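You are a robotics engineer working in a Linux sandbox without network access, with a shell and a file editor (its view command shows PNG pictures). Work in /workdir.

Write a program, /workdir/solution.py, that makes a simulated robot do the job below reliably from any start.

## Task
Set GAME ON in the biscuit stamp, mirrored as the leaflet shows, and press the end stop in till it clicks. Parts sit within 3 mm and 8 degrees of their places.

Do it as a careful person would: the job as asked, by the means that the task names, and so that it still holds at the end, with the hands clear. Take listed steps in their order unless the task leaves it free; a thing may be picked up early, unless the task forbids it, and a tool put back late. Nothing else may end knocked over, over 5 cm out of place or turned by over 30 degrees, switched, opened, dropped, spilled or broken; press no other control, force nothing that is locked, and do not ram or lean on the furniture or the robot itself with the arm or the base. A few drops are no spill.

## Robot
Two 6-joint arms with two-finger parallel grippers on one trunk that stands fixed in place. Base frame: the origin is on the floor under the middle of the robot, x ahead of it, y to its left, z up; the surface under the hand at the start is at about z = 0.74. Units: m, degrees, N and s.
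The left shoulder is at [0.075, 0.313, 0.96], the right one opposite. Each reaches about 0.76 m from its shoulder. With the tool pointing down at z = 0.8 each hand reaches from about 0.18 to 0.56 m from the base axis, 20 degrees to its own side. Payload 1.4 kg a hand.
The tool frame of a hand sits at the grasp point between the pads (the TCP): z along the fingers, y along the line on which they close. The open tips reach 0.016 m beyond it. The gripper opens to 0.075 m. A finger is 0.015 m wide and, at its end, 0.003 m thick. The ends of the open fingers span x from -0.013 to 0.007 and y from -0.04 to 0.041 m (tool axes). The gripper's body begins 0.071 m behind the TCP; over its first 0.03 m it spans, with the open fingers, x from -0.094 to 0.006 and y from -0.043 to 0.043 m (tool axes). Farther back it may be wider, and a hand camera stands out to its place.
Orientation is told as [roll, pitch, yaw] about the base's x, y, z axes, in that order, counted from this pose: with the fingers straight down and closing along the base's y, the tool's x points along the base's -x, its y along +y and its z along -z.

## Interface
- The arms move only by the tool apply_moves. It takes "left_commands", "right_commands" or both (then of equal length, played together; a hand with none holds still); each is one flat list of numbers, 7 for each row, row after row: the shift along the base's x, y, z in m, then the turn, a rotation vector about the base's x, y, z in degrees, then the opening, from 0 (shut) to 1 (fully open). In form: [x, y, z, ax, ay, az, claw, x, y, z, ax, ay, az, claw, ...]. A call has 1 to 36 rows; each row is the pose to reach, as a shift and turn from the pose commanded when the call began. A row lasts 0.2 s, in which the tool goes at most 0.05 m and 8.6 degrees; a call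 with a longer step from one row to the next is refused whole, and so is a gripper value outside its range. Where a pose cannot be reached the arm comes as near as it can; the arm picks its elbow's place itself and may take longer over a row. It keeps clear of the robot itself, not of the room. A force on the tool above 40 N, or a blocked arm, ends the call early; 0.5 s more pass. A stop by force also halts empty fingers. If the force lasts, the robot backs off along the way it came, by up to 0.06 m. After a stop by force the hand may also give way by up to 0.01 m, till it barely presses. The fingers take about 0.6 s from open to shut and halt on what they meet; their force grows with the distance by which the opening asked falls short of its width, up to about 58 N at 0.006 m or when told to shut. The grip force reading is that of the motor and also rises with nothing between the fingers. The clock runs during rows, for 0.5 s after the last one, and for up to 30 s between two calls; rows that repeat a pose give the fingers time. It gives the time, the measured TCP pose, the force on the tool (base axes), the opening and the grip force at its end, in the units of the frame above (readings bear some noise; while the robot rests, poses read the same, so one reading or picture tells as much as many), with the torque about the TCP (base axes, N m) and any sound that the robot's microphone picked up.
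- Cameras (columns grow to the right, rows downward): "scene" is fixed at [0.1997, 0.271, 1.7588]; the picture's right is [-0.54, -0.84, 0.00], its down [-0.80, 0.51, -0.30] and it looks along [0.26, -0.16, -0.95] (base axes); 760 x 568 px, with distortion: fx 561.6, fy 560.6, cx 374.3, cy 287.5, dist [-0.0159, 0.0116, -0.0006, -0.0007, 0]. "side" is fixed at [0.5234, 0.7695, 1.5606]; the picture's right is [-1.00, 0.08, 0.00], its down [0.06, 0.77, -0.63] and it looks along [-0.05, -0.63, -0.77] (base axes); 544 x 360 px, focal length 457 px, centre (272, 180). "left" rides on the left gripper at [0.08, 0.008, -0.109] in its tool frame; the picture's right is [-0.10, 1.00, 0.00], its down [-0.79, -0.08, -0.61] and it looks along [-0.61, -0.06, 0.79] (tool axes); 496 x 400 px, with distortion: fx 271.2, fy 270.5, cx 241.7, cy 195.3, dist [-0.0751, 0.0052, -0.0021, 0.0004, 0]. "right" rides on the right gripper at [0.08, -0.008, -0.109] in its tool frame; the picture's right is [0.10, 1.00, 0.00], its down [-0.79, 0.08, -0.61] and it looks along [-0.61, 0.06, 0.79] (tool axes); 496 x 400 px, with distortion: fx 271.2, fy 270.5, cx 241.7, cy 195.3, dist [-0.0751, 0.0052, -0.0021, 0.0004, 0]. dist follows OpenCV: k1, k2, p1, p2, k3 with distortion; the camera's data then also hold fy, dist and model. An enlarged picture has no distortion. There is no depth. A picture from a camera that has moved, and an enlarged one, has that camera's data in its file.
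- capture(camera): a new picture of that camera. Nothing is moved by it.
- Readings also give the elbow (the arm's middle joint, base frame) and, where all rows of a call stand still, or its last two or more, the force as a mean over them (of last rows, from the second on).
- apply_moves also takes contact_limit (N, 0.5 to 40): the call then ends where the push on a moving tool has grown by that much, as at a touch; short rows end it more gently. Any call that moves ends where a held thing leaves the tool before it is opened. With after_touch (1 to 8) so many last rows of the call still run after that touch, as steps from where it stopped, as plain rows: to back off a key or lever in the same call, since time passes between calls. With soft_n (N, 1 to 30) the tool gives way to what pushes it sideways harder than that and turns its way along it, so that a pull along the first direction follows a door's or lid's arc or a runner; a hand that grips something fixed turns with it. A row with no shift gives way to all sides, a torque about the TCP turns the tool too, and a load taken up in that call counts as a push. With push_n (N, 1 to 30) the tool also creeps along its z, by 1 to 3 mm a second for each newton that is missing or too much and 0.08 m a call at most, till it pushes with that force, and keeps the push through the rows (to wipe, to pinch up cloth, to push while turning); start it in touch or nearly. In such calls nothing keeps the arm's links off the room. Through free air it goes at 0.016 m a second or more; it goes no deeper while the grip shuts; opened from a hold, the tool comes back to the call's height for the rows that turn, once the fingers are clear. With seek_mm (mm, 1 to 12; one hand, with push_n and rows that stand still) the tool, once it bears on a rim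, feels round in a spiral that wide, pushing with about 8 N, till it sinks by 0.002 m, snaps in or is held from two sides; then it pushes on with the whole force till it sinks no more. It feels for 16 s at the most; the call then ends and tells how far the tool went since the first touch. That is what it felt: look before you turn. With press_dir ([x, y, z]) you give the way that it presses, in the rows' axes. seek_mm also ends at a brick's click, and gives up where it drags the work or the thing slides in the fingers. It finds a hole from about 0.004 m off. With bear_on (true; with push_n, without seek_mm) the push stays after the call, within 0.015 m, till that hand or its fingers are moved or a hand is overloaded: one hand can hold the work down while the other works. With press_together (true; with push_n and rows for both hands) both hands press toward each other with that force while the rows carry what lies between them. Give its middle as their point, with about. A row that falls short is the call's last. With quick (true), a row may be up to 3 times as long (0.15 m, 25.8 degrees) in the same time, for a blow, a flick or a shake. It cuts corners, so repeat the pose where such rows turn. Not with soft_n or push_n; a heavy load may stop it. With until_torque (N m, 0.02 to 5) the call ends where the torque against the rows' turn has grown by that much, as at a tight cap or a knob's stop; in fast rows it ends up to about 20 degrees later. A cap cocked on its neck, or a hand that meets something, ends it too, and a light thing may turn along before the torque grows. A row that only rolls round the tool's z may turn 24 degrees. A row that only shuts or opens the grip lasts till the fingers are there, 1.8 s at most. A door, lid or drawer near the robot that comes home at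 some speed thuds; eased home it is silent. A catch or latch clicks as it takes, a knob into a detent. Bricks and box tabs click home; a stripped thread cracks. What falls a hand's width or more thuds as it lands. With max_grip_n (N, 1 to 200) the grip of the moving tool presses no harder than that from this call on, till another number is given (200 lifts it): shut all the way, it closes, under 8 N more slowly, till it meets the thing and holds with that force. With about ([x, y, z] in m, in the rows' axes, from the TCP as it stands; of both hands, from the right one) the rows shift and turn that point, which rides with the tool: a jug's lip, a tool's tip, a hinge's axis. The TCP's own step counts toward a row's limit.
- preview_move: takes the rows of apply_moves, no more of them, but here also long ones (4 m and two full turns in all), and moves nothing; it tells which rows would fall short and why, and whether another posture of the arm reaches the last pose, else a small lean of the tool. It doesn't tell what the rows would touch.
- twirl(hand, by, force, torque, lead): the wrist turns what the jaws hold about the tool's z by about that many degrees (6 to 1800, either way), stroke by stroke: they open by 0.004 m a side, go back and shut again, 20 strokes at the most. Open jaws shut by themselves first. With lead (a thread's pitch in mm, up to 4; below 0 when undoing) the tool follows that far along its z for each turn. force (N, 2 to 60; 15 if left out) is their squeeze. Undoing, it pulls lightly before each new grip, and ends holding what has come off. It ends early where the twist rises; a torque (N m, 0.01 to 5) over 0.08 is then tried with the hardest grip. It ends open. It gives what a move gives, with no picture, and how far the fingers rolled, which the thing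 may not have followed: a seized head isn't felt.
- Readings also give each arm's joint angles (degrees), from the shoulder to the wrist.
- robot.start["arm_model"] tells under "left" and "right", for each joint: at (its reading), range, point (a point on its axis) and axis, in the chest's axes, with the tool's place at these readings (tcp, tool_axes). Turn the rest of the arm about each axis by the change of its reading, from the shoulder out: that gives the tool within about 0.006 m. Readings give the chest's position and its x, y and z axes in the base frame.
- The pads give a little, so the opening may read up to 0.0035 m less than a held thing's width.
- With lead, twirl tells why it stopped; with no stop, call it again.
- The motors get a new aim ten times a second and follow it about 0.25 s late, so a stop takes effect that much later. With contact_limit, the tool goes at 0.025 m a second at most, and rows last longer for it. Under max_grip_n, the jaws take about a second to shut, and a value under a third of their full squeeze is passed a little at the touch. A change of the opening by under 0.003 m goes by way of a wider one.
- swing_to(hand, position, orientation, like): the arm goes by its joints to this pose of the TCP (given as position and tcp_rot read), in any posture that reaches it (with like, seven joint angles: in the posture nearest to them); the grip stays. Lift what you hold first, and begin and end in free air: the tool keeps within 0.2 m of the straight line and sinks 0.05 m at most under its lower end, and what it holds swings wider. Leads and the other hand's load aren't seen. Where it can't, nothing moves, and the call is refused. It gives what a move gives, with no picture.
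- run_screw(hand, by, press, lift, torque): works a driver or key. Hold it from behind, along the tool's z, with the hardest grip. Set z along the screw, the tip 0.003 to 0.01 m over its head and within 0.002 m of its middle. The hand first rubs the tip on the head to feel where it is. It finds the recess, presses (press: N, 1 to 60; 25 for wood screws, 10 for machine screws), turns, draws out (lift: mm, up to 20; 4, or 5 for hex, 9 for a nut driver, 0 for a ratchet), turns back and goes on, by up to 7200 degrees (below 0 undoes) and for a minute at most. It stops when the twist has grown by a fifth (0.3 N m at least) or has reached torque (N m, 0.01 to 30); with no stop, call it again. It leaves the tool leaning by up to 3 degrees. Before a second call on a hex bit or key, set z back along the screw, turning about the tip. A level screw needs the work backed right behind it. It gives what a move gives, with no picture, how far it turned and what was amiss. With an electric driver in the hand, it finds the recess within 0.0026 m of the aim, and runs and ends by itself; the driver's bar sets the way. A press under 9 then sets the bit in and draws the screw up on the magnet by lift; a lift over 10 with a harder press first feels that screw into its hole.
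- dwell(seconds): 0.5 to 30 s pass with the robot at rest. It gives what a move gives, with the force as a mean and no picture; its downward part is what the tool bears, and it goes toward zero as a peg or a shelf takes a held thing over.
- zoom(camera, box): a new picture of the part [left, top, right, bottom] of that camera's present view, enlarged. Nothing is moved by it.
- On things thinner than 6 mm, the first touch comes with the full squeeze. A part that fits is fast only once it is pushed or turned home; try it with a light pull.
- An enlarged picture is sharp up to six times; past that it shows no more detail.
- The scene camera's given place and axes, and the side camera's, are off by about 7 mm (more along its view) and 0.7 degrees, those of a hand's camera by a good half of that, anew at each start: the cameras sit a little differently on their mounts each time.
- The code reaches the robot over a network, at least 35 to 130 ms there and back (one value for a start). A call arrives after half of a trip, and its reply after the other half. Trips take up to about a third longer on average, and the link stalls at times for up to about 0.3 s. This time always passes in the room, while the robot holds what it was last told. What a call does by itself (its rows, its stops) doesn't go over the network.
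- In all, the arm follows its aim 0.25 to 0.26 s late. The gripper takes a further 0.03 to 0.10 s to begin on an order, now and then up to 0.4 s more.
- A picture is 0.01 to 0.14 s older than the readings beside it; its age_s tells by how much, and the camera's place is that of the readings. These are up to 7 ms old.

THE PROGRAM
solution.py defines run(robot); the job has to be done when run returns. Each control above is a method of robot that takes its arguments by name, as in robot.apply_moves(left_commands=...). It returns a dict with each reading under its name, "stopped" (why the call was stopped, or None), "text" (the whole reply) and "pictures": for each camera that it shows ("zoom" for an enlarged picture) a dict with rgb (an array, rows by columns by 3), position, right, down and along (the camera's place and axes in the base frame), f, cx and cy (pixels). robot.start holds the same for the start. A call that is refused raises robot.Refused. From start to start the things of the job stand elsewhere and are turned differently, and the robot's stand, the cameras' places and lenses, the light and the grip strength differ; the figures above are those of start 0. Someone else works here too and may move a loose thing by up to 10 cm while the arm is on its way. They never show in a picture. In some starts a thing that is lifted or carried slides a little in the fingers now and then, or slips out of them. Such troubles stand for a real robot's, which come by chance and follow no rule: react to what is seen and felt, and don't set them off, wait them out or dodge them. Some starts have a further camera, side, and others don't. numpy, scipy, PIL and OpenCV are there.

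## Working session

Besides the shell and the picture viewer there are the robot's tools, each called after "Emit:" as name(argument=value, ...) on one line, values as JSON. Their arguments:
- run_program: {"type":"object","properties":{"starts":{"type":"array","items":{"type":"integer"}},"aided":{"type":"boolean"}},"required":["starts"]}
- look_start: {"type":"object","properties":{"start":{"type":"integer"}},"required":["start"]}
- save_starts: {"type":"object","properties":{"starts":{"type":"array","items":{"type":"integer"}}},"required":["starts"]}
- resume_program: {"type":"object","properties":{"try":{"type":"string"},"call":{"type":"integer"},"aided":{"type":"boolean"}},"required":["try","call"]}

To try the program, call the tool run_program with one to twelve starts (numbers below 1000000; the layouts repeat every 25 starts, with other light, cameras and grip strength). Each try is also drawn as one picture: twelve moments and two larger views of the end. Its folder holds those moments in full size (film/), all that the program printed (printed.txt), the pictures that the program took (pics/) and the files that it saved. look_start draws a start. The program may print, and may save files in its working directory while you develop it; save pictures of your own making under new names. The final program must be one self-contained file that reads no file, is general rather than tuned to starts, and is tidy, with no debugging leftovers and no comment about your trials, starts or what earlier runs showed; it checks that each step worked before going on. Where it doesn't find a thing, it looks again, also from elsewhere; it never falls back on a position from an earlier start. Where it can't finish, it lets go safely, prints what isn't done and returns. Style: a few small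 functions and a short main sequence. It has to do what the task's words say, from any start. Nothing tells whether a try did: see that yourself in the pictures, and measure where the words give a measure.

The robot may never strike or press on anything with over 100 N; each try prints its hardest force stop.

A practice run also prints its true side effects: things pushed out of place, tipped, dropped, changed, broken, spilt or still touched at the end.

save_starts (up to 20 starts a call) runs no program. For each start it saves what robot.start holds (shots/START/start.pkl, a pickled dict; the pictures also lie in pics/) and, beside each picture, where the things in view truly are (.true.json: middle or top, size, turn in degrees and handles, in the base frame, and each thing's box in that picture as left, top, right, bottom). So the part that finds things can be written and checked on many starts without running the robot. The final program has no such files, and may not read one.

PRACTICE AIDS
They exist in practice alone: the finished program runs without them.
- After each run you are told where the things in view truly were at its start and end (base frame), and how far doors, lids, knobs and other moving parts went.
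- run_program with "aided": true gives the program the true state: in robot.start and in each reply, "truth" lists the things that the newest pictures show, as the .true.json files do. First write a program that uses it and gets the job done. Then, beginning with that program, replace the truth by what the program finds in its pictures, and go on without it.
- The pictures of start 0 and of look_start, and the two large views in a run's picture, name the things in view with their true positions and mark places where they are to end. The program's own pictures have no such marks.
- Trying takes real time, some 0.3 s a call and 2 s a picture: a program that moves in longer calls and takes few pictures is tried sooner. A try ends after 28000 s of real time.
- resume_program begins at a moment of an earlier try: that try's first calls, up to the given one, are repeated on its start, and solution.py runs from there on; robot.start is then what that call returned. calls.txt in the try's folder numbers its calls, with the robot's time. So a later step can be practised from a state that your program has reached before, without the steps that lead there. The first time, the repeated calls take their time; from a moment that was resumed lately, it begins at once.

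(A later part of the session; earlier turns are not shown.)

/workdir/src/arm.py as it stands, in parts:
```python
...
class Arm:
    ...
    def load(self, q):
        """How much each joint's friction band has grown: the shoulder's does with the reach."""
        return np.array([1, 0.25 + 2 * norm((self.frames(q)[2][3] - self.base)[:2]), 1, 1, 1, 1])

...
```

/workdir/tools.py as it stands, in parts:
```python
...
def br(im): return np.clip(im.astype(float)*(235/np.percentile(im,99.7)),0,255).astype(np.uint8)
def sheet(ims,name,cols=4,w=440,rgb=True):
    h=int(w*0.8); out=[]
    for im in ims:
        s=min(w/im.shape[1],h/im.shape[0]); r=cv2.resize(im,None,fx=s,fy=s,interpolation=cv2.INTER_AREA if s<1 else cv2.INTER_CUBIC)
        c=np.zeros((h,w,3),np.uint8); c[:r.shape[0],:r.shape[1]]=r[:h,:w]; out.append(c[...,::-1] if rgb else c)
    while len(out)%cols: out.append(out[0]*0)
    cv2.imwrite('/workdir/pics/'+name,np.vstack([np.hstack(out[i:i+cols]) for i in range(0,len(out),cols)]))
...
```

Emit:
run_program(starts=[228,211,212,213,214,215,216,217,218,219,220,221], aided=false)

```text
start 228: the program ran to its end; ended at 1124 s after 628 calls; force stops 0; side effects: none; picture: runs/034_start228/film.png
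truly, at the start (base frame, m): biscuit stamp middle [0.496, -0.004, 0.756], turned -95.0 degrees; purple letter tile middle [0.647, -0.26, 0.75], turned 135.0 degrees; blue letter tile middle [0.482, 0.191, 0.754], turned -43.0 degrees; blank tile middle [0.423, 0.108, 0.749], turned 82.0 degrees; green letter tile middle [0.566, -0.014, 0.75], turned -174.0 degrees; pink letter tile middle [0.409, -0.047, 0.75], turned 6.0 degrees; orange letter tile middle [0.467, -0.226, 0.754], turned 67.0 degrees; red letter tile middle [0.488, 0.318, 0.754], turned 89.0 degrees; end stop middle [0.393, 0.01, 0.749], turned -178.0 degrees; brown letter tile middle [0.468, -0.271, 0.754], turned -96.0 degrees; cream tile tray middle [0.502, -0.22, 0.745], turned -88.0 degrees; teal letter tile middle [0.485, 0.252, 0.754], turned -87.0 degrees; grey tile tray middle [0.485, 0.252, 0.745], turned -87.0 degrees; stamp leaflet middle [0.729, 0.108, 0.873], turned -89.0 degrees
truly, at the end (base frame, m): biscuit stamp middle [0.495, -0.003, 0.756], turned -96.0 degrees; purple letter tile middle [0.502, 0.07, 0.768], turned 84.0 degrees; blue letter tile middle [0.5, 0.051, 0.768], turned -96.0 degrees; blank tile middle [0.498, 0.031, 0.767], turned 84.0 degrees; green letter tile middle [0.496, 0.011, 0.768], turned -96.0 degrees; pink letter tile middle [0.493, -0.009, 0.768], turned -96.0 degrees; orange letter tile middle [0.491, -0.029, 0.768], turned -96.0 degrees; red letter tile middle [0.49, -0.049, 0.768], turned -96.0 degrees; end stop middle [0.487, -0.073, 0.767], turned -96.0 degrees; brown letter tile middle [0.468, -0.271, 0.754], turned -96.0 degrees; teal letter tile middle [0.485, 0.252, 0.754], turned -87.0 degrees; grey tile tray middle [0.485, 0.252,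 0.745], turned -87.0 degrees; cream tile tray middle [0.502, -0.22, 0.745], turned -88.0 degrees
E: the stamp is not where it was seen
GAME ON is set and the end stop has clicked in.

start 211: the program ran to its end; ended at 1157 s after 647 calls; force stops 0; side effects: none; picture: runs/034_start211/film.png
truly, at the start (base frame, m): biscuit stamp middle [0.436, -0.046, 0.756], turned -177.0 degrees; purple letter tile middle [0.495, -0.411, 0.75], turned -12.0 degrees; blue letter tile middle [0.494, 0.079, 0.75], turned -110.0 degrees; blank tile middle [0.312, 0.137, 0.749], turned -87.0 degrees; green letter tile middle [0.356, -0.213, 0.75], turned 175.0 degrees; pink letter tile middle [0.315, 0.023, 0.75], turned -94.0 degrees; orange letter tile middle [0.579, -0.017, 0.75], turned -42.0 degrees; red letter tile middle [0.493, 0.275, 0.754], turned 66.0 degrees; end stop middle [0.552, -0.283, 0.753], turned 119.0 degrees; brown letter tile middle [0.469, -0.32, 0.754], turned -98.0 degrees; cream tile tray middle [0.505, -0.27, 0.745], turned -90.0 degrees; teal letter tile middle [0.509, 0.208, 0.754], turned -87.0 degrees; grey tile tray middle [0.509, 0.208, 0.745], turned -87.0 degrees; stamp leaflet middle [0.739, -0.122, 0.873], turned -93.0 degrees
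truly, at the end (base frame, m): biscuit stamp middle [0.437, -0.046, 0.756], turned -177.0 degrees; purple letter tile middle [0.51, -0.042, 0.768], turned 3.0 degrees; blue letter tile middle [0.49, -0.043, 0.768], turned 3.0 degrees; blank tile middle [0.47, -0.044, 0.767], turned 3.0 degrees; green letter tile middle [0.45, -0.046, 0.768], turned -177.0 degrees; pink letter tile middle [0.43, -0.046, 0.768], turned -177.0 degrees; orange letter tile middle [0.41, -0.048, 0.768], turned -177.0 degrees; red letter tile middle [0.39, -0.049, 0.768], turned -177.0 degrees; end stop middle [0.366, -0.05, 0.767], turned -178.0 degrees; brown letter tile middle [0.469, -0.32, 0.754], turned -98.0 degrees; cream tile tray middle [0.505, -0.27, 0.745], turned -90.0 degrees; teal letter tile middle [0.509, 0.208, 0.754], turned -87.0 degrees; grey tile tray middle [0.509, 0.208, 0.745], turned -87.0 degrees
N: it is not where it was seen
N: it is not where it was seen
N: it is not where it was seen
E: something may have been moved
GAME ON is set and the end stop has clicked in.

start 212: the program ran to its end; ended at 1091 s after 621 calls; force stops 0; side effects: none; picture: runs/034_start212/film.png
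truly, at the start (base frame, m): biscuit stamp middle [0.345, 0.009, 0.756], turned -77.0 degrees; purple letter tile middle [0.602, 0.074, 0.75], turned -17.0 degrees; blue letter tile middle [0.454, -0.044, 0.75], turned 82.0 degrees; blank tile middle [0.523, 0.123, 0.749], turned -147.0 degrees; green letter tile middle [0.493, -0.155, 0.754], turned 164.0 degrees; pink letter tile middle [0.509, 0.023, 0.75], turned -126.0 degrees; orange letter tile middle [0.556, -0.053, 0.75], turned -93.0 degrees; red letter tile middle [0.48, 0.076, 0.75], turned -70.0 degrees; end stop middle [0.738, -0.218, 0.749], turned -88.0 degrees; brown letter tile middle [0.474, -0.27, 0.754], turned -94.0 degrees; cream tile tray middle [0.507, -0.217, 0.745], turned -86.0 degrees; teal letter tile middle [0.511, 0.286, 0.754], turned -89.0 degrees; grey tile tray middle [0.511, 0.286, 0.745], turned -89.0 degrees; folded blue t-shirt middle [0.492, 0.771, 0.771], turned -89.0 degrees
truly, at the end (base frame, m): biscuit stamp middle [0.344, 0.009, 0.756], turned -77.0 degrees; purple letter tile middle [0.329, 0.08, 0.768], turned -77.0 degrees; blue letter tile middle [0.332, 0.061, 0.768], turned 103.0 degrees; blank tile middle [0.336, 0.041, 0.767], turned 103.0 degrees; green letter tile middle [0.341, 0.022, 0.768], turned -77.0 degrees; pink letter tile middle [0.346, 0.002, 0.768], turned -77.0 degrees; orange letter tile middle [0.35, -0.017, 0.768], turned -77.0 degrees; red letter tile middle [0.354, -0.037, 0.768], turned -77.0 degrees; end stop middle [0.36, -0.06, 0.767], turned -78.0 degrees; brown letter tile middle [0.474, -0.27, 0.754], turned -94.0 degrees; teal letter tile middle [0.511, 0.286, 0.754], turned -89.0 degrees; grey tile tray middle [0.511,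 0.286, 0.745], turned -89.0 degrees; cream tile tray middle [0.507, -0.217, 0.745], turned -86.0 degrees
N: something may have been moved
stop: it or the bay is out of reach
GAME ON is set and the end stop has clicked in.

start 213: the program ran to its end; ended at 1067 s after 631 calls; force stops 0; side effects: none; picture: runs/034_start213/film.png
truly, at the start (base frame, m): biscuit stamp middle [0.4, -0.066, 0.756], turned 12.0 degrees; purple letter tile middle [0.558, -0.406, 0.75], turned 23.0 degrees; blue letter tile middle [0.353, 0.119, 0.75], turned -70.0 degrees; blank tile middle [0.547, -0.057, 0.749], turned -123.0 degrees; green letter tile middle [0.462, -0.391, 0.75], turned 84.0 degrees; pink letter tile middle [0.518, 0.035, 0.75], turned 127.0 degrees; orange letter tile middle [0.564, -0.308, 0.754], turned 21.0 degrees; red letter tile middle [0.308, 0.235, 0.75], turned 115.0 degrees; end stop middle [0.569, -0.124, 0.749], turned -160.0 degrees; teal letter tile middle [0.53, 0.192, 0.754], turned -90.0 degrees; grey tile tray middle [0.53, 0.192, 0.745], turned -90.0 degrees; brown letter tile middle [0.468, -0.311, 0.754], turned -99.0 degrees; cream tile tray middle [0.505, -0.262, 0.745], turned -91.0 degrees
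truly, at the end (base frame, m): biscuit stamp middle [0.404, -0.065, 0.756], turned 12.0 degrees; purple letter tile middle [0.332, -0.079, 0.768], turned 12.0 degrees; blue letter tile middle [0.351, -0.075, 0.768], turned -168.0 degrees; blank tile middle [0.371, -0.072, 0.767], turned -168.0 degrees; green letter tile middle [0.39, -0.068, 0.768], turned 12.0 degrees; pink letter tile middle [0.41, -0.063, 0.768], turned 12.0 degrees; orange letter tile middle [0.429, -0.059, 0.768], turned 12.0 degrees; red letter tile middle [0.449, -0.056, 0.768], turned 12.0 degrees; end stop middle [0.473, -0.05, 0.767], turned -169.0 degrees; brown letter tile middle [0.468, -0.311, 0.754], turned -99.0 degrees; cream tile tray middle [0.505, -0.262, 0.745], turned -91.0 degrees; teal letter tile middle [0.53, 0.192, 0.754], turned -90.0 degrees; grey tile tray middle [0.53, 0.192, 0.745], turned -90.0 degrees
M: it cannot reach the bay as it is held
stop: it was not gripped squarely
GAME ON is set and the end stop has clicked in.

start 214: the program ran to its end; ended at 1049 s after 601 calls; force stops 0; side effects: none; picture: runs/034_start214/film.png
truly, at the start (base frame, m): biscuit stamp middle [0.418, -0.112, 0.756], turned 165.0 degrees; purple letter tile middle [0.607, -0.259, 0.75], turned 84.0 degrees; blue letter tile middle [0.438, 0.19, 0.754], turned 18.0 degrees; blank tile middle [0.334, -0.016, 0.749], turned -126.0 degrees; green letter tile middle [0.586, -0.159, 0.75], turned 37.0 degrees; pink letter tile middle [0.602, 0.04, 0.75], turned -131.0 degrees; orange letter tile middle [0.483, -0.455, 0.75], turned -48.0 degrees; red letter tile middle [0.427, -0.005, 0.75], turned -83.0 degrees; end stop middle [0.581, -0.023, 0.749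], turned -139.0 degrees; teal letter tile middle [0.505, 0.15, 0.754], turned -90.0 degrees; grey tile tray middle [0.505, 0.15, 0.745], turned -90.0 degrees; brown letter tile middle [0.469, -0.37, 0.754], turned -98.0 degrees; cream tile tray middle [0.505, -0.32, 0.745], turned -90.0 degrees
truly, at the end (base frame, m): biscuit stamp middle [0.418, -0.11, 0.756], turned 164.0 degrees; purple letter tile middle [0.488, -0.131, 0.768], turned 164.0 degrees; blue letter tile middle [0.469, -0.125, 0.768], turned -16.0 degrees; blank tile middle [0.45, -0.119, 0.767], turned 164.0 degrees; green letter tile middle [0.431, -0.114, 0.768], turned 164.0 degrees; pink letter tile middle [0.412, -0.109, 0.768], turned 164.0 degrees; orange letter tile middle [0.392, -0.103, 0.768], turned 164.0 degrees; red letter tile middle [0.373, -0.097, 0.768], turned 164.0 degrees; end stop middle [0.35, -0.09, 0.767], turned 165.0 degrees; brown letter tile middle [0.469, -0.37, 0.754], turned -98.0 degrees; cream tile tray middle [0.505, -0.32, 0.745], turned -90.0 degrees; teal letter tile middle [0.504, 0.15, 0.754], turned -90.0 degrees; grey tile tray middle [0.504, 0.15, 0.745], turned -90.0 degrees
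stop: it was not gripped squarely
GAME ON is set and the end stop has clicked in.

start 215: the program ran to its end; ended at 1146 s after 688 calls; force stops 0; side effects: none; picture: runs/034_start215/film.png
truly, at the start (base frame, m): biscuit stamp middle [0.418, 0.286, 0.756], turned 95.0 degrees; purple letter tile middle [0.66, -0.292, 0.75], turned -6.0 degrees; blue letter tile middle [0.417, -0.037, 0.75], turned 92.0 degrees; blank tile middle [0.402, 0.074, 0.749], turned -156.0 degrees; green letter tile middle [0.687, -0.19, 0.75], turned -48.0 degrees; pink letter tile middle [0.508, 0.304, 0.754], turned -162.0 degrees; orange letter tile middle [0.531, -0.174, 0.754], turned 89.0 degrees; red letter tile middle [0.594, 0.072, 0.75], turned -143.0 degrees; end stop middle [0.596, -0.307, 0.749], turned -112.0 degrees; brown letter tile middle [0.519, -0.22, 0.754], turned -98.0 degrees; cream tile tray middle [0.555, -0.17, 0.745], turned -90.0 degrees; teal letter tile middle [0.565, 0.318, 0.754], turned -92.0 degrees; grey tile tray middle [0.565, 0.318, 0.745], turned -92.0 degrees
truly, at the end (base frame, m): biscuit stamp middle [0.418, 0.284, 0.756], turned 95.0 degrees; purple letter tile middle [0.424, 0.21, 0.768], turned -85.0 degrees; blue letter tile middle [0.422, 0.23, 0.768], turned -85.0 degrees; blank tile middle [0.421, 0.25, 0.767], turned -85.0 degrees; green letter tile middle [0.419, 0.27, 0.768], turned 95.0 degrees; pink letter tile middle [0.418, 0.29, 0.768], turned 95.0 degrees; orange letter tile middle [0.416, 0.31, 0.768], turned 95.0 degrees; red letter tile middle [0.415, 0.33, 0.768], turned 95.0 degrees; end stop middle [0.412, 0.354, 0.767], turned 95.0 degrees; brown letter tile middle [0.519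, -0.22, 0.754], turned -98.0 degrees; teal letter tile middle [0.565, 0.318, 0.754], turned -92.0 degrees; grey tile tray middle [0.565, 0.318, 0.745], turned -92.0 degrees; cream tile tray middle [0.555, -0.17, 0.745], turned -90.0 degrees
GAME ON is set and the end stop has clicked in.

start 216: the program ran to its end; ended at 1081 s after 624 calls; force stops 0; side effects: none; picture: runs/034_start216/film.png
truly, at the start (base frame, m): biscuit stamp middle [0.486, -0.034, 0.756], turned -91.0 degrees; purple letter tile middle [0.615, -0.352, 0.75], turned -155.0 degrees; blue letter tile middle [0.586, 0.022, 0.75], turned 147.0 degrees; blank tile middle [0.576, 0.338, 0.749], turned 112.0 degrees; green letter tile middle [0.501, -0.26, 0.754], turned -29.0 degrees; pink letter tile middle [0.547, 0.259, 0.754], turned 36.0 degrees; orange letter tile middle [0.408, 0.003, 0.75], turned -116.0 degrees; red letter tile middle [0.404, 0.187, 0.75], turned -180.0 degrees; end stop middle [0.359, -0.118, 0.749], turned -101.0 degrees; teal letter tile middle [0.505, 0.2, 0.754], turned -90.0 degrees; grey tile tray middle [0.505, 0.2, 0.745], turned -90.0 degrees; brown letter tile middle [0.469, -0.32, 0.754], turned -98.0 degrees; cream tile tray middle [0.505, -0.27, 0.745], turned -90.0 degrees
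truly, at the end (base frame, m): biscuit stamp middle [0.487, -0.035, 0.756], turned -90.0 degrees; purple letter tile middle [0.488, 0.038, 0.768], turned -90.0 degrees; blue letter tile middle [0.487, 0.018, 0.768], turned 90.0 degrees; blank tile middle [0.487, -0.002, 0.767], turned 90.0 degrees; green letter tile middle [0.487, -0.022, 0.768], turned -90.0 degrees; pink letter tile middle [0.487, -0.042, 0.768], turned -90.0 degrees; orange letter tile middle [0.487, -0.062, 0.768], turned -90.0 degrees; red letter tile middle [0.486, -0.082, 0.768], turned -90.0 degrees; end stop middle [0.487, -0.106, 0.767], turned -90.0 degrees; brown letter tile middle [0.469, -0.32, 0.754], turned -98.0 degrees; cream tile tray middle [0.505, -0.27, 0.745], turned -90.0 degrees; teal letter tile middle [0.502, 0.2, 0.754], turned -90.0 degrees; grey tile tray middle [0.501, 0.2, 0.745], turned -90.0 degrees
GAME ON is set and the end stop has clicked in.

start 217: the program ran to its end; ended at 1081 s after 514 calls; force stops 0; side effects: none; picture: runs/034_start217/film.png
truly, at the start (base frame, m): biscuit stamp middle [0.464, -0.065, 0.756], turned -12.0 degrees; purple letter tile middle [0.487, 0.052, 0.75], turned -110.0 degrees; blue letter tile middle [0.451, 0.388, 0.75], turned 43.0 degrees; blank tile middle [0.422, 0.055, 0.749], turned 138.0 degrees; green letter tile middle [0.461, -0.197, 0.754], turned 63.0 degrees; pink letter tile middle [0.597, 0.093, 0.75], turned 91.0 degrees; orange letter tile middle [0.566, -0.195, 0.754], turned -114.0 degrees; red letter tile middle [0.578, 0.024, 0.75], turned -174.0 degrees; end stop middle [0.376, -0.2, 0.749], turned -122.0 degrees; brown letter tile middle [0.469, -0.27, 0.754],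 turned -98.0 degrees; teal letter tile middle [0.493, 0.254, 0.754], turned -86.0 degrees; grey tile tray middle [0.493, 0.254, 0.745], turned -86.0 degrees; cream tile tray middle [0.505, -0.22, 0.745], turned -90.0 degrees; folded blue t-shirt middle [0.492, 0.771, 0.771], turned -89.0 degrees
truly, at the end (base frame, m): biscuit stamp middle [0.53, -0.027, 0.756], turned -8.0 degrees; purple letter tile middle [0.457, -0.016, 0.768], turned 173.0 degrees; blue letter tile middle [0.477, -0.02, 0.768], turned 173.0 degrees; blank tile middle [0.422, 0.055, 0.749], turned 138.0 degrees; green letter tile middle [0.461, -0.197, 0.754], turned 63.0 degrees; pink letter tile middle [0.597, 0.093, 0.75], turned 91.0 degrees; orange letter tile middle [0.566, -0.195, 0.754], turned -114.0 degrees; red letter tile middle [0.578, 0.024, 0.75], turned -174.0 degrees; end stop middle [0.376, -0.2, 0.749], turned -122.0 degrees; brown letter tile middle [0.469, -0.27, 0.754], turned -98.0 degrees; teal letter tile middle [0.493, 0.254, 0.754], turned -86.0 degrees; grey tile tray middle [0.493, 0.254, 0.745], turned -86.0 degrees; cream tile tray middle [0.505, -0.22, 0.745], turned -90.0 degrees
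N: the stamp is not where it was seen
N: the stamp is not where it was seen
N: the stamp is not where it was seen
N: the stamp is not where it was seen
O: the stamp is not where it was seen
O: the stamp is not where it was seen
O: the stamp is not where it was seen
O: the stamp is not where it was seen
O: the stamp is not where it was seen
O: the stamp is not where it was seen
O: the stamp is not where it was seen
O: the stamp is not where it was seen
O: the stamp is not where it was seen
Not done: O, blank, E, M, A, G, stop

start 218: the program ran to its end; ended at 924 s after 557 calls; force stops 0; side effects: none; picture: runs/034_start218/film.png
truly, at the start (base frame, m): biscuit stamp middle [0.49, -0.085, 0.756], turned -90.0 degrees; purple letter tile middle [0.58, -0.094, 0.75], turned 140.0 degrees; blue letter tile middle [0.425, -0.171, 0.75], turned 63.0 degrees; blank tile middle [0.391, -0.055, 0.749], turned -98.0 degrees; green letter tile middle [0.36, -0.188, 0.75], turned -9.0 degrees; pink letter tile middle [0.421, -0.006, 0.75], turned -52.0 degrees; orange letter tile middle [0.391, -0.3, 0.75], turned 138.0 degrees; red letter tile middle [0.618, 0.19, 0.75], turned -41.0 degrees; end stop middle [0.52, -0.453, 0.749], turned 15.0 degrees; brown letter tile middle [0.469, -0.37, 0.754], turned -98.0 degrees; cream tile tray middle [0.505, -0.32, 0.745], turned -90.0 degrees; teal letter tile middle [0.51, 0.152, 0.754], turned -88.0 degrees; grey tile tray middle [0.51, 0.152, 0.745], turned -88.0 degrees; folded blue t-shirt middle [0.492, 0.671, 0.771], turned -89.0 degrees; folded navy t-shirt middle [0.495, 0.675, 0.75], turned -91.0 degrees
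truly, at the end (base frame, m): biscuit stamp middle [0.49, -0.085, 0.756], turned -90.0 degrees; purple letter tile middle [0.49, -0.011, 0.768], turned 90.0 degrees; blue letter tile middle [0.49, -0.031, 0.768], turned 90.0 degrees; blank tile middle [0.49, -0.051, 0.767], turned -90.0 degrees; green letter tile middle [0.49, -0.071, 0.768], turned -90.0 degrees; pink letter tile middle [0.49, -0.091, 0.768], turned -90.0 degrees; orange letter tile middle [0.49, -0.111, 0.768], turned -90.0 degrees; red letter tile middle [0.49, -0.131, 0.768], turned -90.0 degrees; end stop middle [0.49, -0.156, 0.767], turned 89.0 degrees; brown letter tile middle [0.469, -0.37, 0.754], turned -98.0 degrees; cream tile tray middle [0.505, -0.32, 0.745], turned -90.0 degrees; teal letter tile middle [0.51, 0.152, 0.754], turned -88.0 degrees; grey tile tray middle [0.51, 0.152, 0.745], turned -88.0 degrees
G: something may have been moved
GAME ON is set and the end stop has clicked in.

start 219: the program ran to its end; ended at 1202 s after 659 calls; force stops 0; side effects: none; picture: runs/034_start219/film.png
truly, at the start (base frame, m): biscuit stamp middle [0.48, 0.128, 0.756], turned -101.0 degrees; purple letter tile middle [0.358, -0.032, 0.75], turned 28.0 degrees; blue letter tile middle [0.367, 0.105, 0.75], turned -169.0 degrees; blank tile middle [0.594, 0.188, 0.749], turned -92.0 degrees; green letter tile middle [0.515, -0.102, 0.754], turned 24.0 degrees; pink letter tile middle [0.319, 0.396, 0.75], turned -74.0 degrees; orange letter tile middle [0.595, 0.13, 0.75], turned 86.0 degrees; red letter tile middle [0.558, 0.284, 0.754], turned 90.0 degrees; end stop middle [0.399, 0.033, 0.749], turned 112.0 degrees; brown letter tile middle [0.469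, -0.17, 0.754], turned -98.0 degrees; cream tile tray middle [0.505, -0.12, 0.745], turned -90.0 degrees; teal letter tile middle [0.517, 0.36, 0.754], turned -97.0 degrees; grey tile tray middle [0.517, 0.36, 0.745], turned -97.0 degrees
truly, at the end (base frame, m): biscuit stamp middle [0.482, 0.13, 0.756], turned -100.0 degrees; purple letter tile middle [0.495, 0.203, 0.768], turned -100.0 degrees; blue letter tile middle [0.491, 0.183, 0.768], turned 80.0 degrees; blank tile middle [0.488, 0.163, 0.767], turned 80.0 degrees; green letter tile middle [0.485, 0.144, 0.768], turned -100.0 degrees; pink letter tile middle [0.481, 0.124, 0.768], turned -100.0 degrees; orange letter tile middle [0.477, 0.104, 0.768], turned -100.0 degrees; red letter tile middle [0.473, 0.085, 0.768], turned -100.0 degrees; end stop middle [0.469, 0.061, 0.767], turned 80.0 degrees; brown letter tile middle [0.469, -0.17, 0.754], turned -98.0 degrees; teal letter tile middle [0.517, 0.36, 0.754], turned -97.0 degrees; grey tile tray middle [0.517, 0.36, 0.745], turned -97.0 degrees; cream tile tray middle [0.505, -0.12, 0.745], turned -90.0 degrees
blank: it cannot reach the bay as it is held
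M: it cannot reach the bay as it is held
GAME ON is set and the end stop has clicked in.

start 220: the program ran to its end; ended at 1320 s after 751 calls; force stops 0; side effects: none; picture: runs/034_start220/film.png
truly, at the start (base frame, m): biscuit stamp middle [0.48, -0.054, 0.756], turned -6.0 degrees; purple letter tile middle [0.621, -0.296, 0.75], turned -21.0 degrees; blue letter tile middle [0.456, 0.084, 0.75], turned -142.0 degrees; blank tile middle [0.619, 0.263, 0.749], turned -50.0 degrees; green letter tile middle [0.402, -0.124, 0.75], turned 172.0 degrees; pink letter tile middle [0.338, 0.154, 0.75], turned 62.0 degrees; orange letter tile middle [0.448, 0.014, 0.75], turned 93.0 degrees; red letter tile middle [0.513, 0.031, 0.75], turned 41.0 degrees; end stop middle [0.552, 0.104, 0.749], turned -42.0 degrees; brown letter tile middle [0.469, -0.27, 0.754], turned -98.0 degrees; cream tile tray middle [0.505, -0.22, 0.745], turned -90.0 degrees; teal letter tile middle [0.505, 0.25, 0.754], turned -90.0 degrees; grey tile tray middle [0.505, 0.25, 0.745], turned -90.0 degrees; folded blue t-shirt middle [0.492, 0.771, 0.771], turned -89.0 degrees; folded navy t-shirt middle [0.495, 0.775, 0.75], turned -91.0 degrees
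truly, at the end (base frame, m): biscuit stamp middle [0.436, -0.077, 0.756], turned -15.0 degrees; purple letter tile middle [0.365, -0.057, 0.768], turned -15.0 degrees; blue letter tile middle [0.384, -0.063, 0.768], turned 165.0 degrees; blank tile middle [0.403, -0.068, 0.767], turned 165.0 degrees; green letter tile middle [0.423, -0.073, 0.768], turned -15.0 degrees; pink letter tile middle [0.442, -0.079, 0.768], turned -15.0 degrees; orange letter tile middle [0.461, -0.084, 0.768], turned -15.0 degrees; red letter tile middle [0.48, -0.09, 0.768], turned -15.0 degrees; end stop middle [0.504, -0.095, 0.767], turned 165.0 degrees; brown letter tile middle [0.466, -0.274, 0.754], turned -98.0 degrees; teal letter tile middle [0.505, 0.25, 0.754], turned -90.0 degrees; grey tile tray middle [0.505, 0.25, 0.745], turned -90.0 degrees; cream tile tray middle [0.501, -0.224, 0.745], turned -90.0 degrees
N: something may have been moved
G: it is not where it was seen
stop: it did not go into the bay
stop: the stamp is not where it was seen
GAME ON is set and the end stop has clicked in.

start 221: the program ran to its end; ended at 1165 s after 698 calls; force stops 0; side effects: none; picture: runs/034_start221/film.png
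truly, at the start (base frame, m): biscuit stamp middle [0.501, -0.026, 0.756], turned -89.0 degrees; purple letter tile middle [0.425, -0.098, 0.75], turned -132.0 degrees; blue letter tile middle [0.362, -0.063, 0.75], turned 93.0 degrees; blank tile middle [0.541, 0.337, 0.749], turned 180.0 degrees; green letter tile middle [0.602, 0.01, 0.75], turned -174.0 degrees; pink letter tile middle [0.302, 0.328, 0.75], turned 154.0 degrees; orange letter tile middle [0.487, -0.253, 0.754], turned 20.0 degrees; red letter tile middle [0.414, -0.02, 0.75], turned 116.0 degrees; end stop middle [0.359, -0.282, 0.749], turned -148.0 degrees; brown letter tile middle [0.469, -0.32, 0.754], turned -98.0 degrees; cream tile tray middle [0.505, -0.27, 0.745], turned -90.0 degrees; teal letter tile middle [0.505, 0.2, 0.754], turned -90.0 degrees; grey tile tray middle [0.505, 0.2, 0.745], turned -90.0 degrees
truly, at the end (base frame, m): biscuit stamp middle [0.501, -0.026, 0.756], turned -89.0 degrees; purple letter tile middle [0.5, 0.047, 0.768], turned -89.0 degrees; blue letter tile middle [0.5, 0.027, 0.768], turned 91.0 degrees; blank tile middle [0.5, 0.007, 0.767], turned -89.0 degrees; green letter tile middle [0.5, -0.013, 0.768], turned -89.0 degrees; pink letter tile middle [0.501, -0.033, 0.768], turned -89.0 degrees; orange letter tile middle [0.501, -0.053, 0.768], turned -89.0 degrees; red letter tile middle [0.501, -0.073, 0.768], turned -89.0 degrees; end stop middle [0.502, -0.097, 0.767], turned -90.0 degrees; brown letter tile middle [0.469, -0.32, 0.754], turned -98.0 degrees; cream tile tray middle [0.505, -0.27, 0.745], turned -90.0 degrees; teal letter tile middle [0.505, 0.2, 0.754], turned -90.0 degrees; grey tile tray middle [0.505, 0.2, 0.745],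 turned -90.0 degrees
O: it did not go into the bay
E: the stamp is not where it was seen
GAME ON is set and the end stop has clicked in.
```

View /workdir/runs/034_start217/film.png

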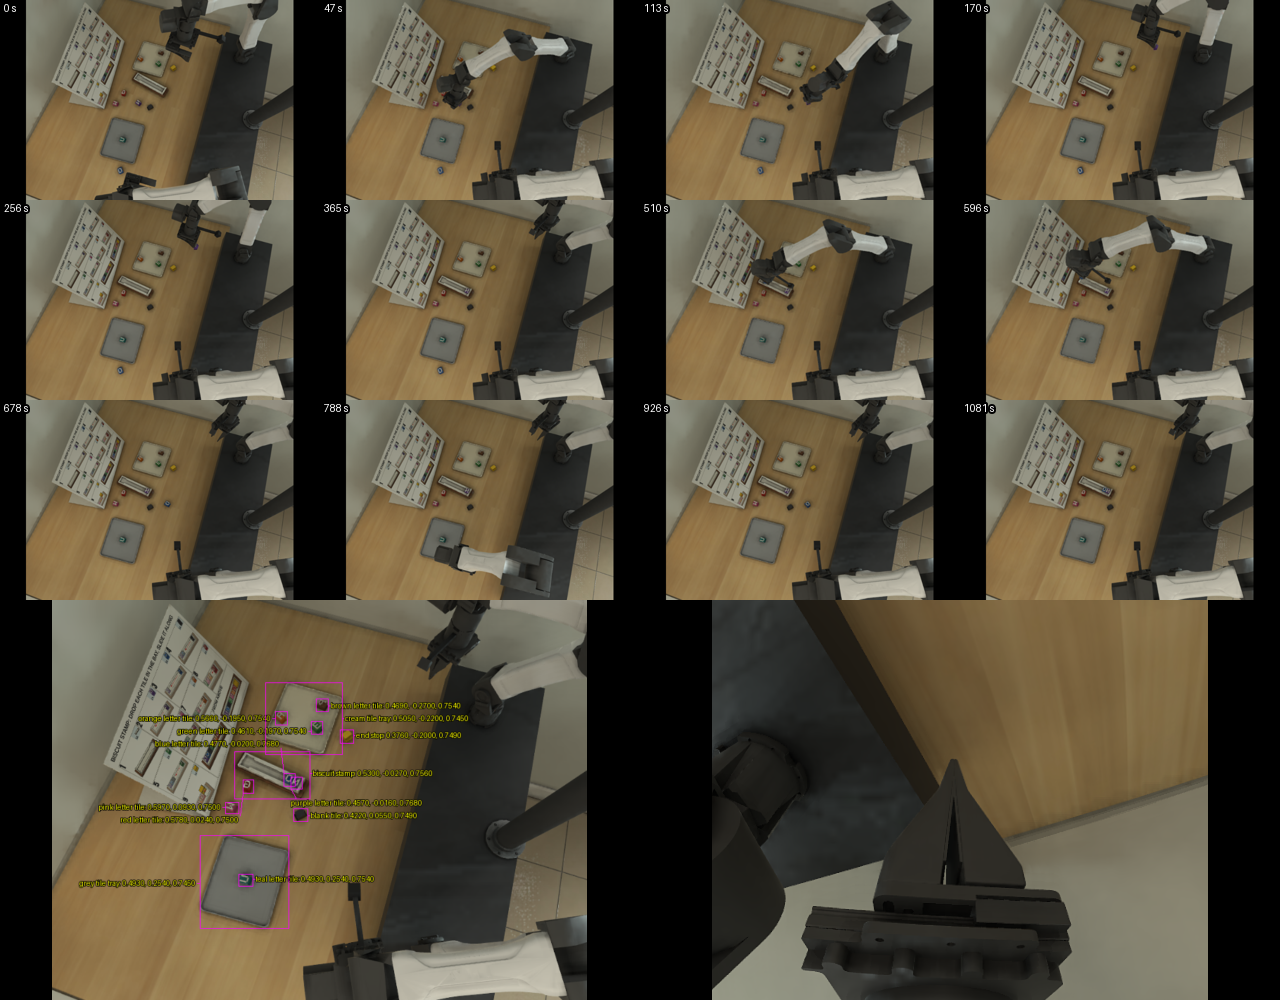

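```bash
cd /workdir && ls runs/034_start217/pics | grep png | tr '\n' ' ' | sed 's/.png//g' | cut -c1-3000; echo; cat runs/034_start217/pics/020_*.json; ls runs/034_start217
```

```text
000_left 000_right 000_scene 000_side 003_zoom 008_zoom 011_scene 012_scene 013_zoom 014_zoom 019_zoom 021_zoom 023_zoom 032_zoom 035_zoom 038_scene 039_zoom 040_zoom 052_scene 053_zoom 054_zoom 058_zoom 061_zoom 067_zoom 070_zoom 072_zoom 078_zoom 082_scene 083_zoom 087_zoom 089_zoom 095_zoom 099_scene 100_zoom 111_scene 112_zoom 113_zoom 117_zoom 119_zoom 124_zoom 127_zoom 129_zoom 133_zoom 137_zoom 142_zoom 147_scene 148_zoom 151_zoom 154_zoom 159_zoom 162_zoom 166_zoom 174_scene 175_zoom 176_zoom 179_zoom 182_zoom 190_zoom 194_zoom 196_zoom 199_zoom 201_zoom 203_zoom 205_zoom 212_scene 213_zoom 214_zoom 215_scene 216_zoom 217_zoom 220_zoom 222_zoom 228_zoom 239_scene 240_zoom 241_zoom 244_zoom 246_zoom 251_zoom 257_zoom 260_zoom 262_zoom 265_zoom 269_zoom 272_scene 273_zoom 276_zoom 278_zoom 283_zoom 288_zoom 292_zoom 296_zoom 300_zoom 304_scene 305_zoom 314_scene 315_zoom 316_zoom 319_zoom 321_zoom 327_zoom 330_zoom 332_zoom 336_zoom 340_scene 341_zoom 344_zoom 346_zoom 351_zoom 357_scene 358_zoom 367_scene 368_zoom 369_zoom 372_zoom 374_zoom 381_zoom 384_zoom 387_zoom 392_zoom 395_zoom 398_zoom 402_zoom 406_zoom 410_zoom 412_zoom 416_scene 417_zoom 420_zoom 422_zoom 425_scene 426_zoom 436_scene 437_zoom 438_zoom 441_zoom 443_zoom 448_zoom 450_zoom 452_zoom 456_zoom 461_scene 462_zoom 465_zoom 467_zoom 471_scene 472_zoom 481_scene 482_zoom 483_zoom 486_zoom 488_zoom 495_zoom 498_zoom 500_zoom 504_scene 505_zoom 508_zoom 510_zoom 515_zoom 519_zoom 523_zoom 529_scene 530_zoom 531_zoom 534_zoom 536_zoom 543_zoom 547_zoom 549_zoom 551_zoom 553_zoom 555_zoom 

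calls.txt
film
film.png
pics
printed.txt
solution.pycat: 'runs/034_start217/pics/020_*.json': No such file or directory
```

```bash
cd /workdir && cat > pv.py <<'E'
from tools import *
import sys
d=glob.glob('runs/'+sys.argv[1])[0]; ims=[]
for n in map(int,sys.argv[2:]):
    f=glob.glob(f'{d}/pics/{n:03d}_*.png')[0]; im=br(cv2.imread(f)[...,::-1]).copy(); cv2.putText(im,str(n),(8,30),0,1,(255,255,0),2); ims.append(im)
sheet(ims,'a.png',4,480)
E
python3 pv.py 034_start217 3 8 32 35 78 95 142 166 147 174 269 300 336 351 412 422; cat runs/034_start217/pics/078_zoom.json
```

```text
{"position": [0.4702, -0.0372, 0.8296], "right": [-0.0008, 0.9964, -0.0849], "down": [0.2502, 0.0824, 0.9647], "along": [0.9682, -0.0205, -0.2493], "f": 488.2, "cx": 212.9, "cy": 374.0, "age_s": 0.023}
```

View /workdir/pics/a.png

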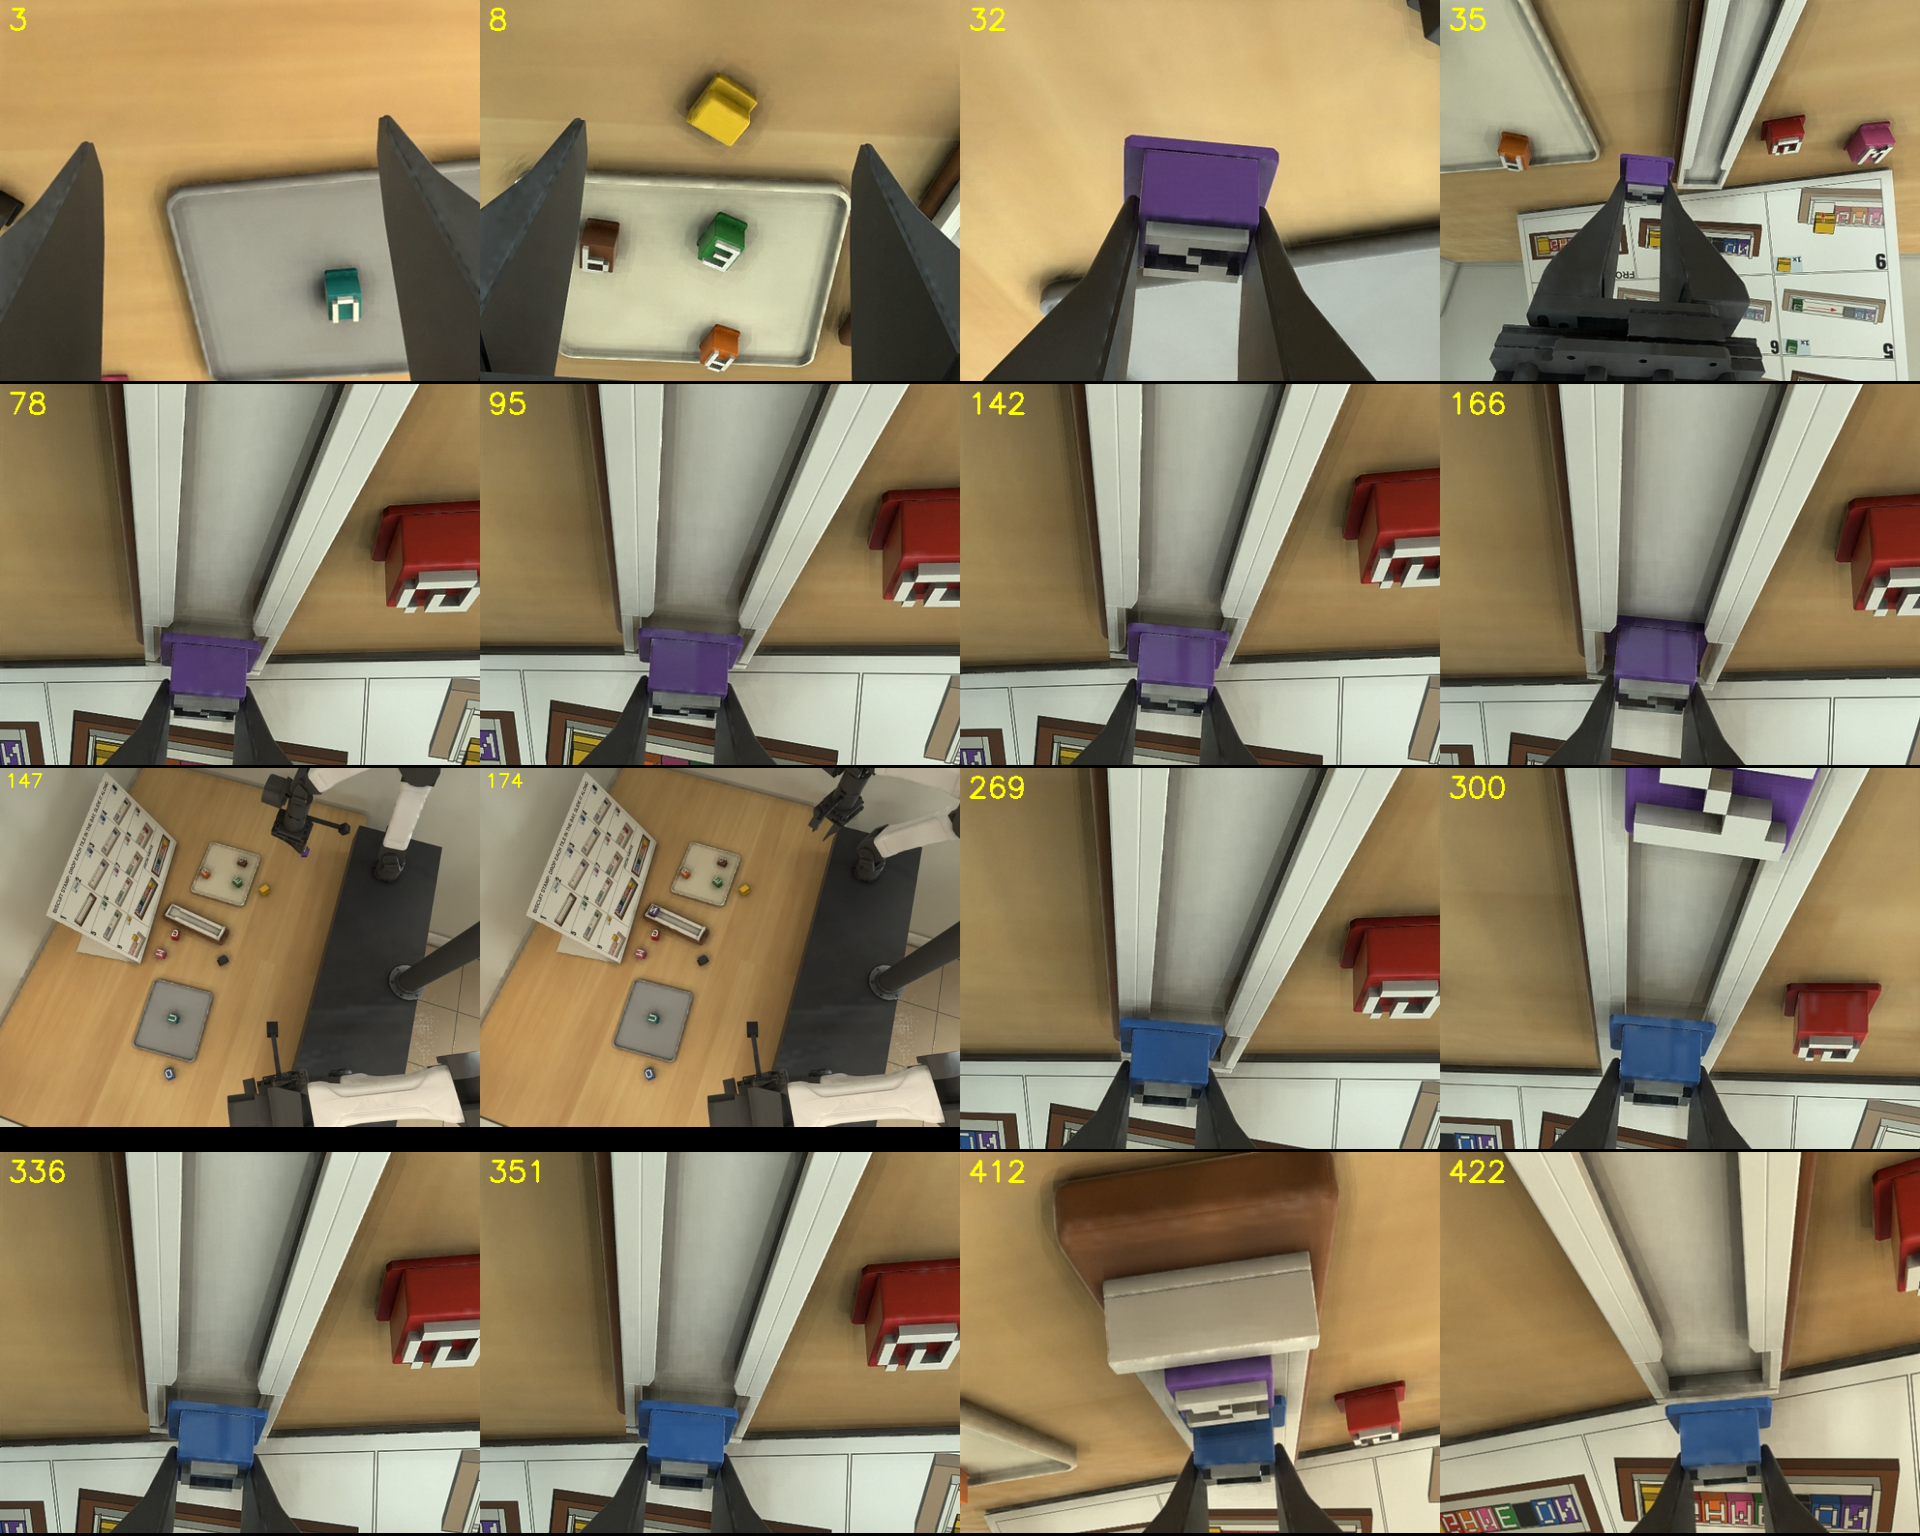

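```bash
cd /workdir && cat > sv.py <<'E'
from tools import *
import sys
d=glob.glob('runs/'+sys.argv[1])[0]; ims=[]
fs=sorted(glob.glob(d+'/pics/*_scene.png'),key=lambda f:int(os.path.basename(f).split('_')[0]))
p=json.load(open(fs[0][:-4]+'.json')); R=np.array([p['right'],p['down'],p['along']]); c=R@(np.array([float(sys.argv[2]),float(sys.argv[3]),0.76])-p['position']); u,v=(c[:2]/c[2]*p['f']+(p['cx'],p['cy'])).astype(int)
for f in fs:
    im=cv2.resize(br(cv2.imread(f)[max(v-80,0):v+80,u-100:u+100,::-1]),None,fx=1.5,fy=1.5); cv2.putText(im,os.path.basename(f)[:3],(4,22),0,.8,(255,255,0),2); cv2.circle(im,(150,120),3,(255,0,0),-1); ims.append(im)
sheet(ims,'a.png',7,280)
E
python3 sv.py 034_start220 0.48 -0.054; ls runs/034_start220/pics | grep png | tail -70 | tr '\n' ' ' | sed 's/.png//g'
```

```text
572_zoom 574_zoom 576_zoom 579_zoom 584_zoom 590_scene 591_zoom 592_zoom 595_zoom 597_zoom 603_zoom 607_zoom 609_zoom 615_scene 616_zoom 617_zoom 618_scene 619_zoom 620_zoom 623_zoom 625_zoom 628_zoom 634_zoom 644_scene 645_zoom 646_zoom 649_zoom 651_zoom 657_zoom 659_zoom 661_zoom 665_zoom 670_zoom 675_zoom 680_zoom 685_zoom 689_zoom 693_zoom 697_zoom 701_zoom 705_zoom 710_zoom 717_scene 718_zoom 719_zoom 721_zoom 723_zoom 727_zoom 732_zoom 737_zoom 740_scene 741_zoom 750_scene 751_zoom 752_zoom 755_zoom 757_zoom 762_zoom 764_zoom 766_zoom 768_zoom 772_zoom 774_zoom 778_zoom 781_zoom 785_zoom 790_zoom 797_scene 798_zoom 799_zoom 
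```

View /workdir/pics/a.png

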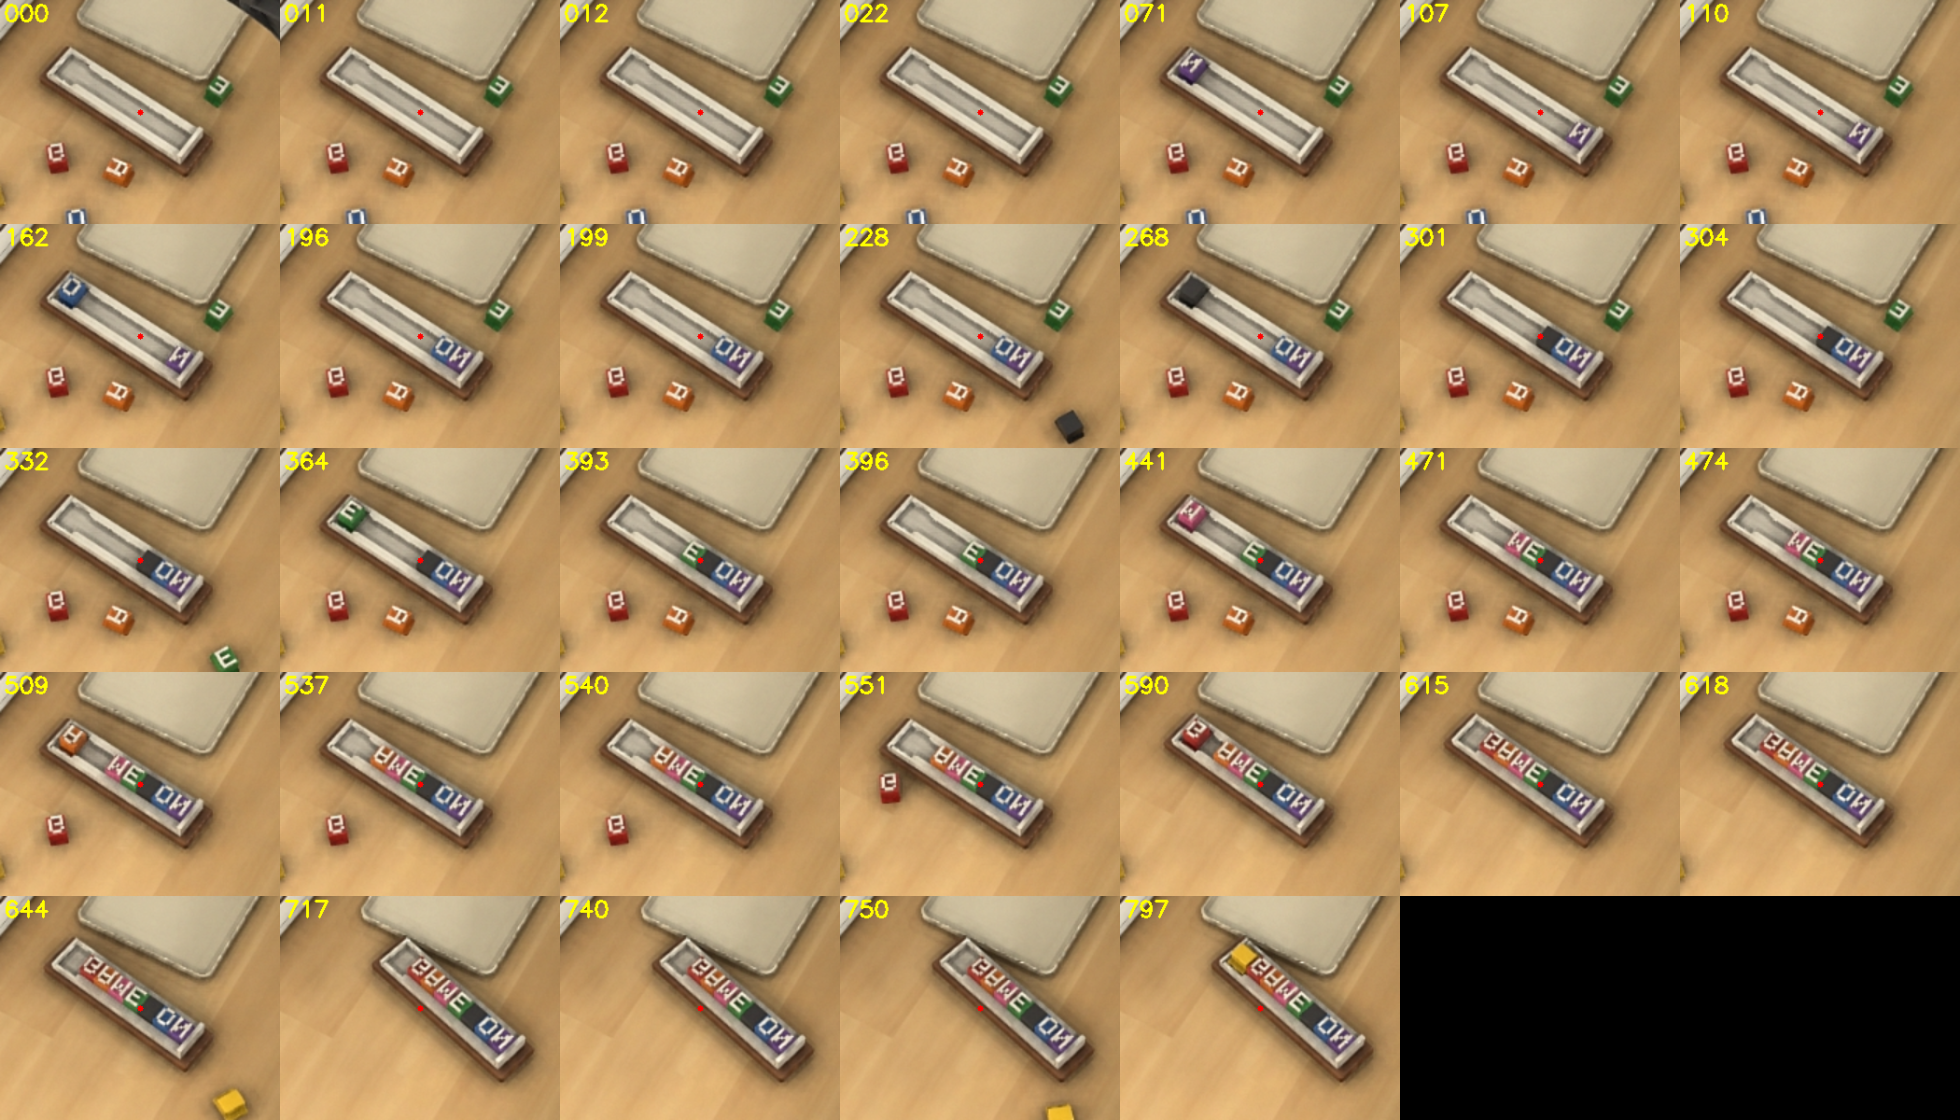

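```bash
cd /workdir && python3 pv.py 034_start220 657 659 661 665 670 675 680 685 693 705 723 737 766 772 781 790
```

```text
(no output)
```

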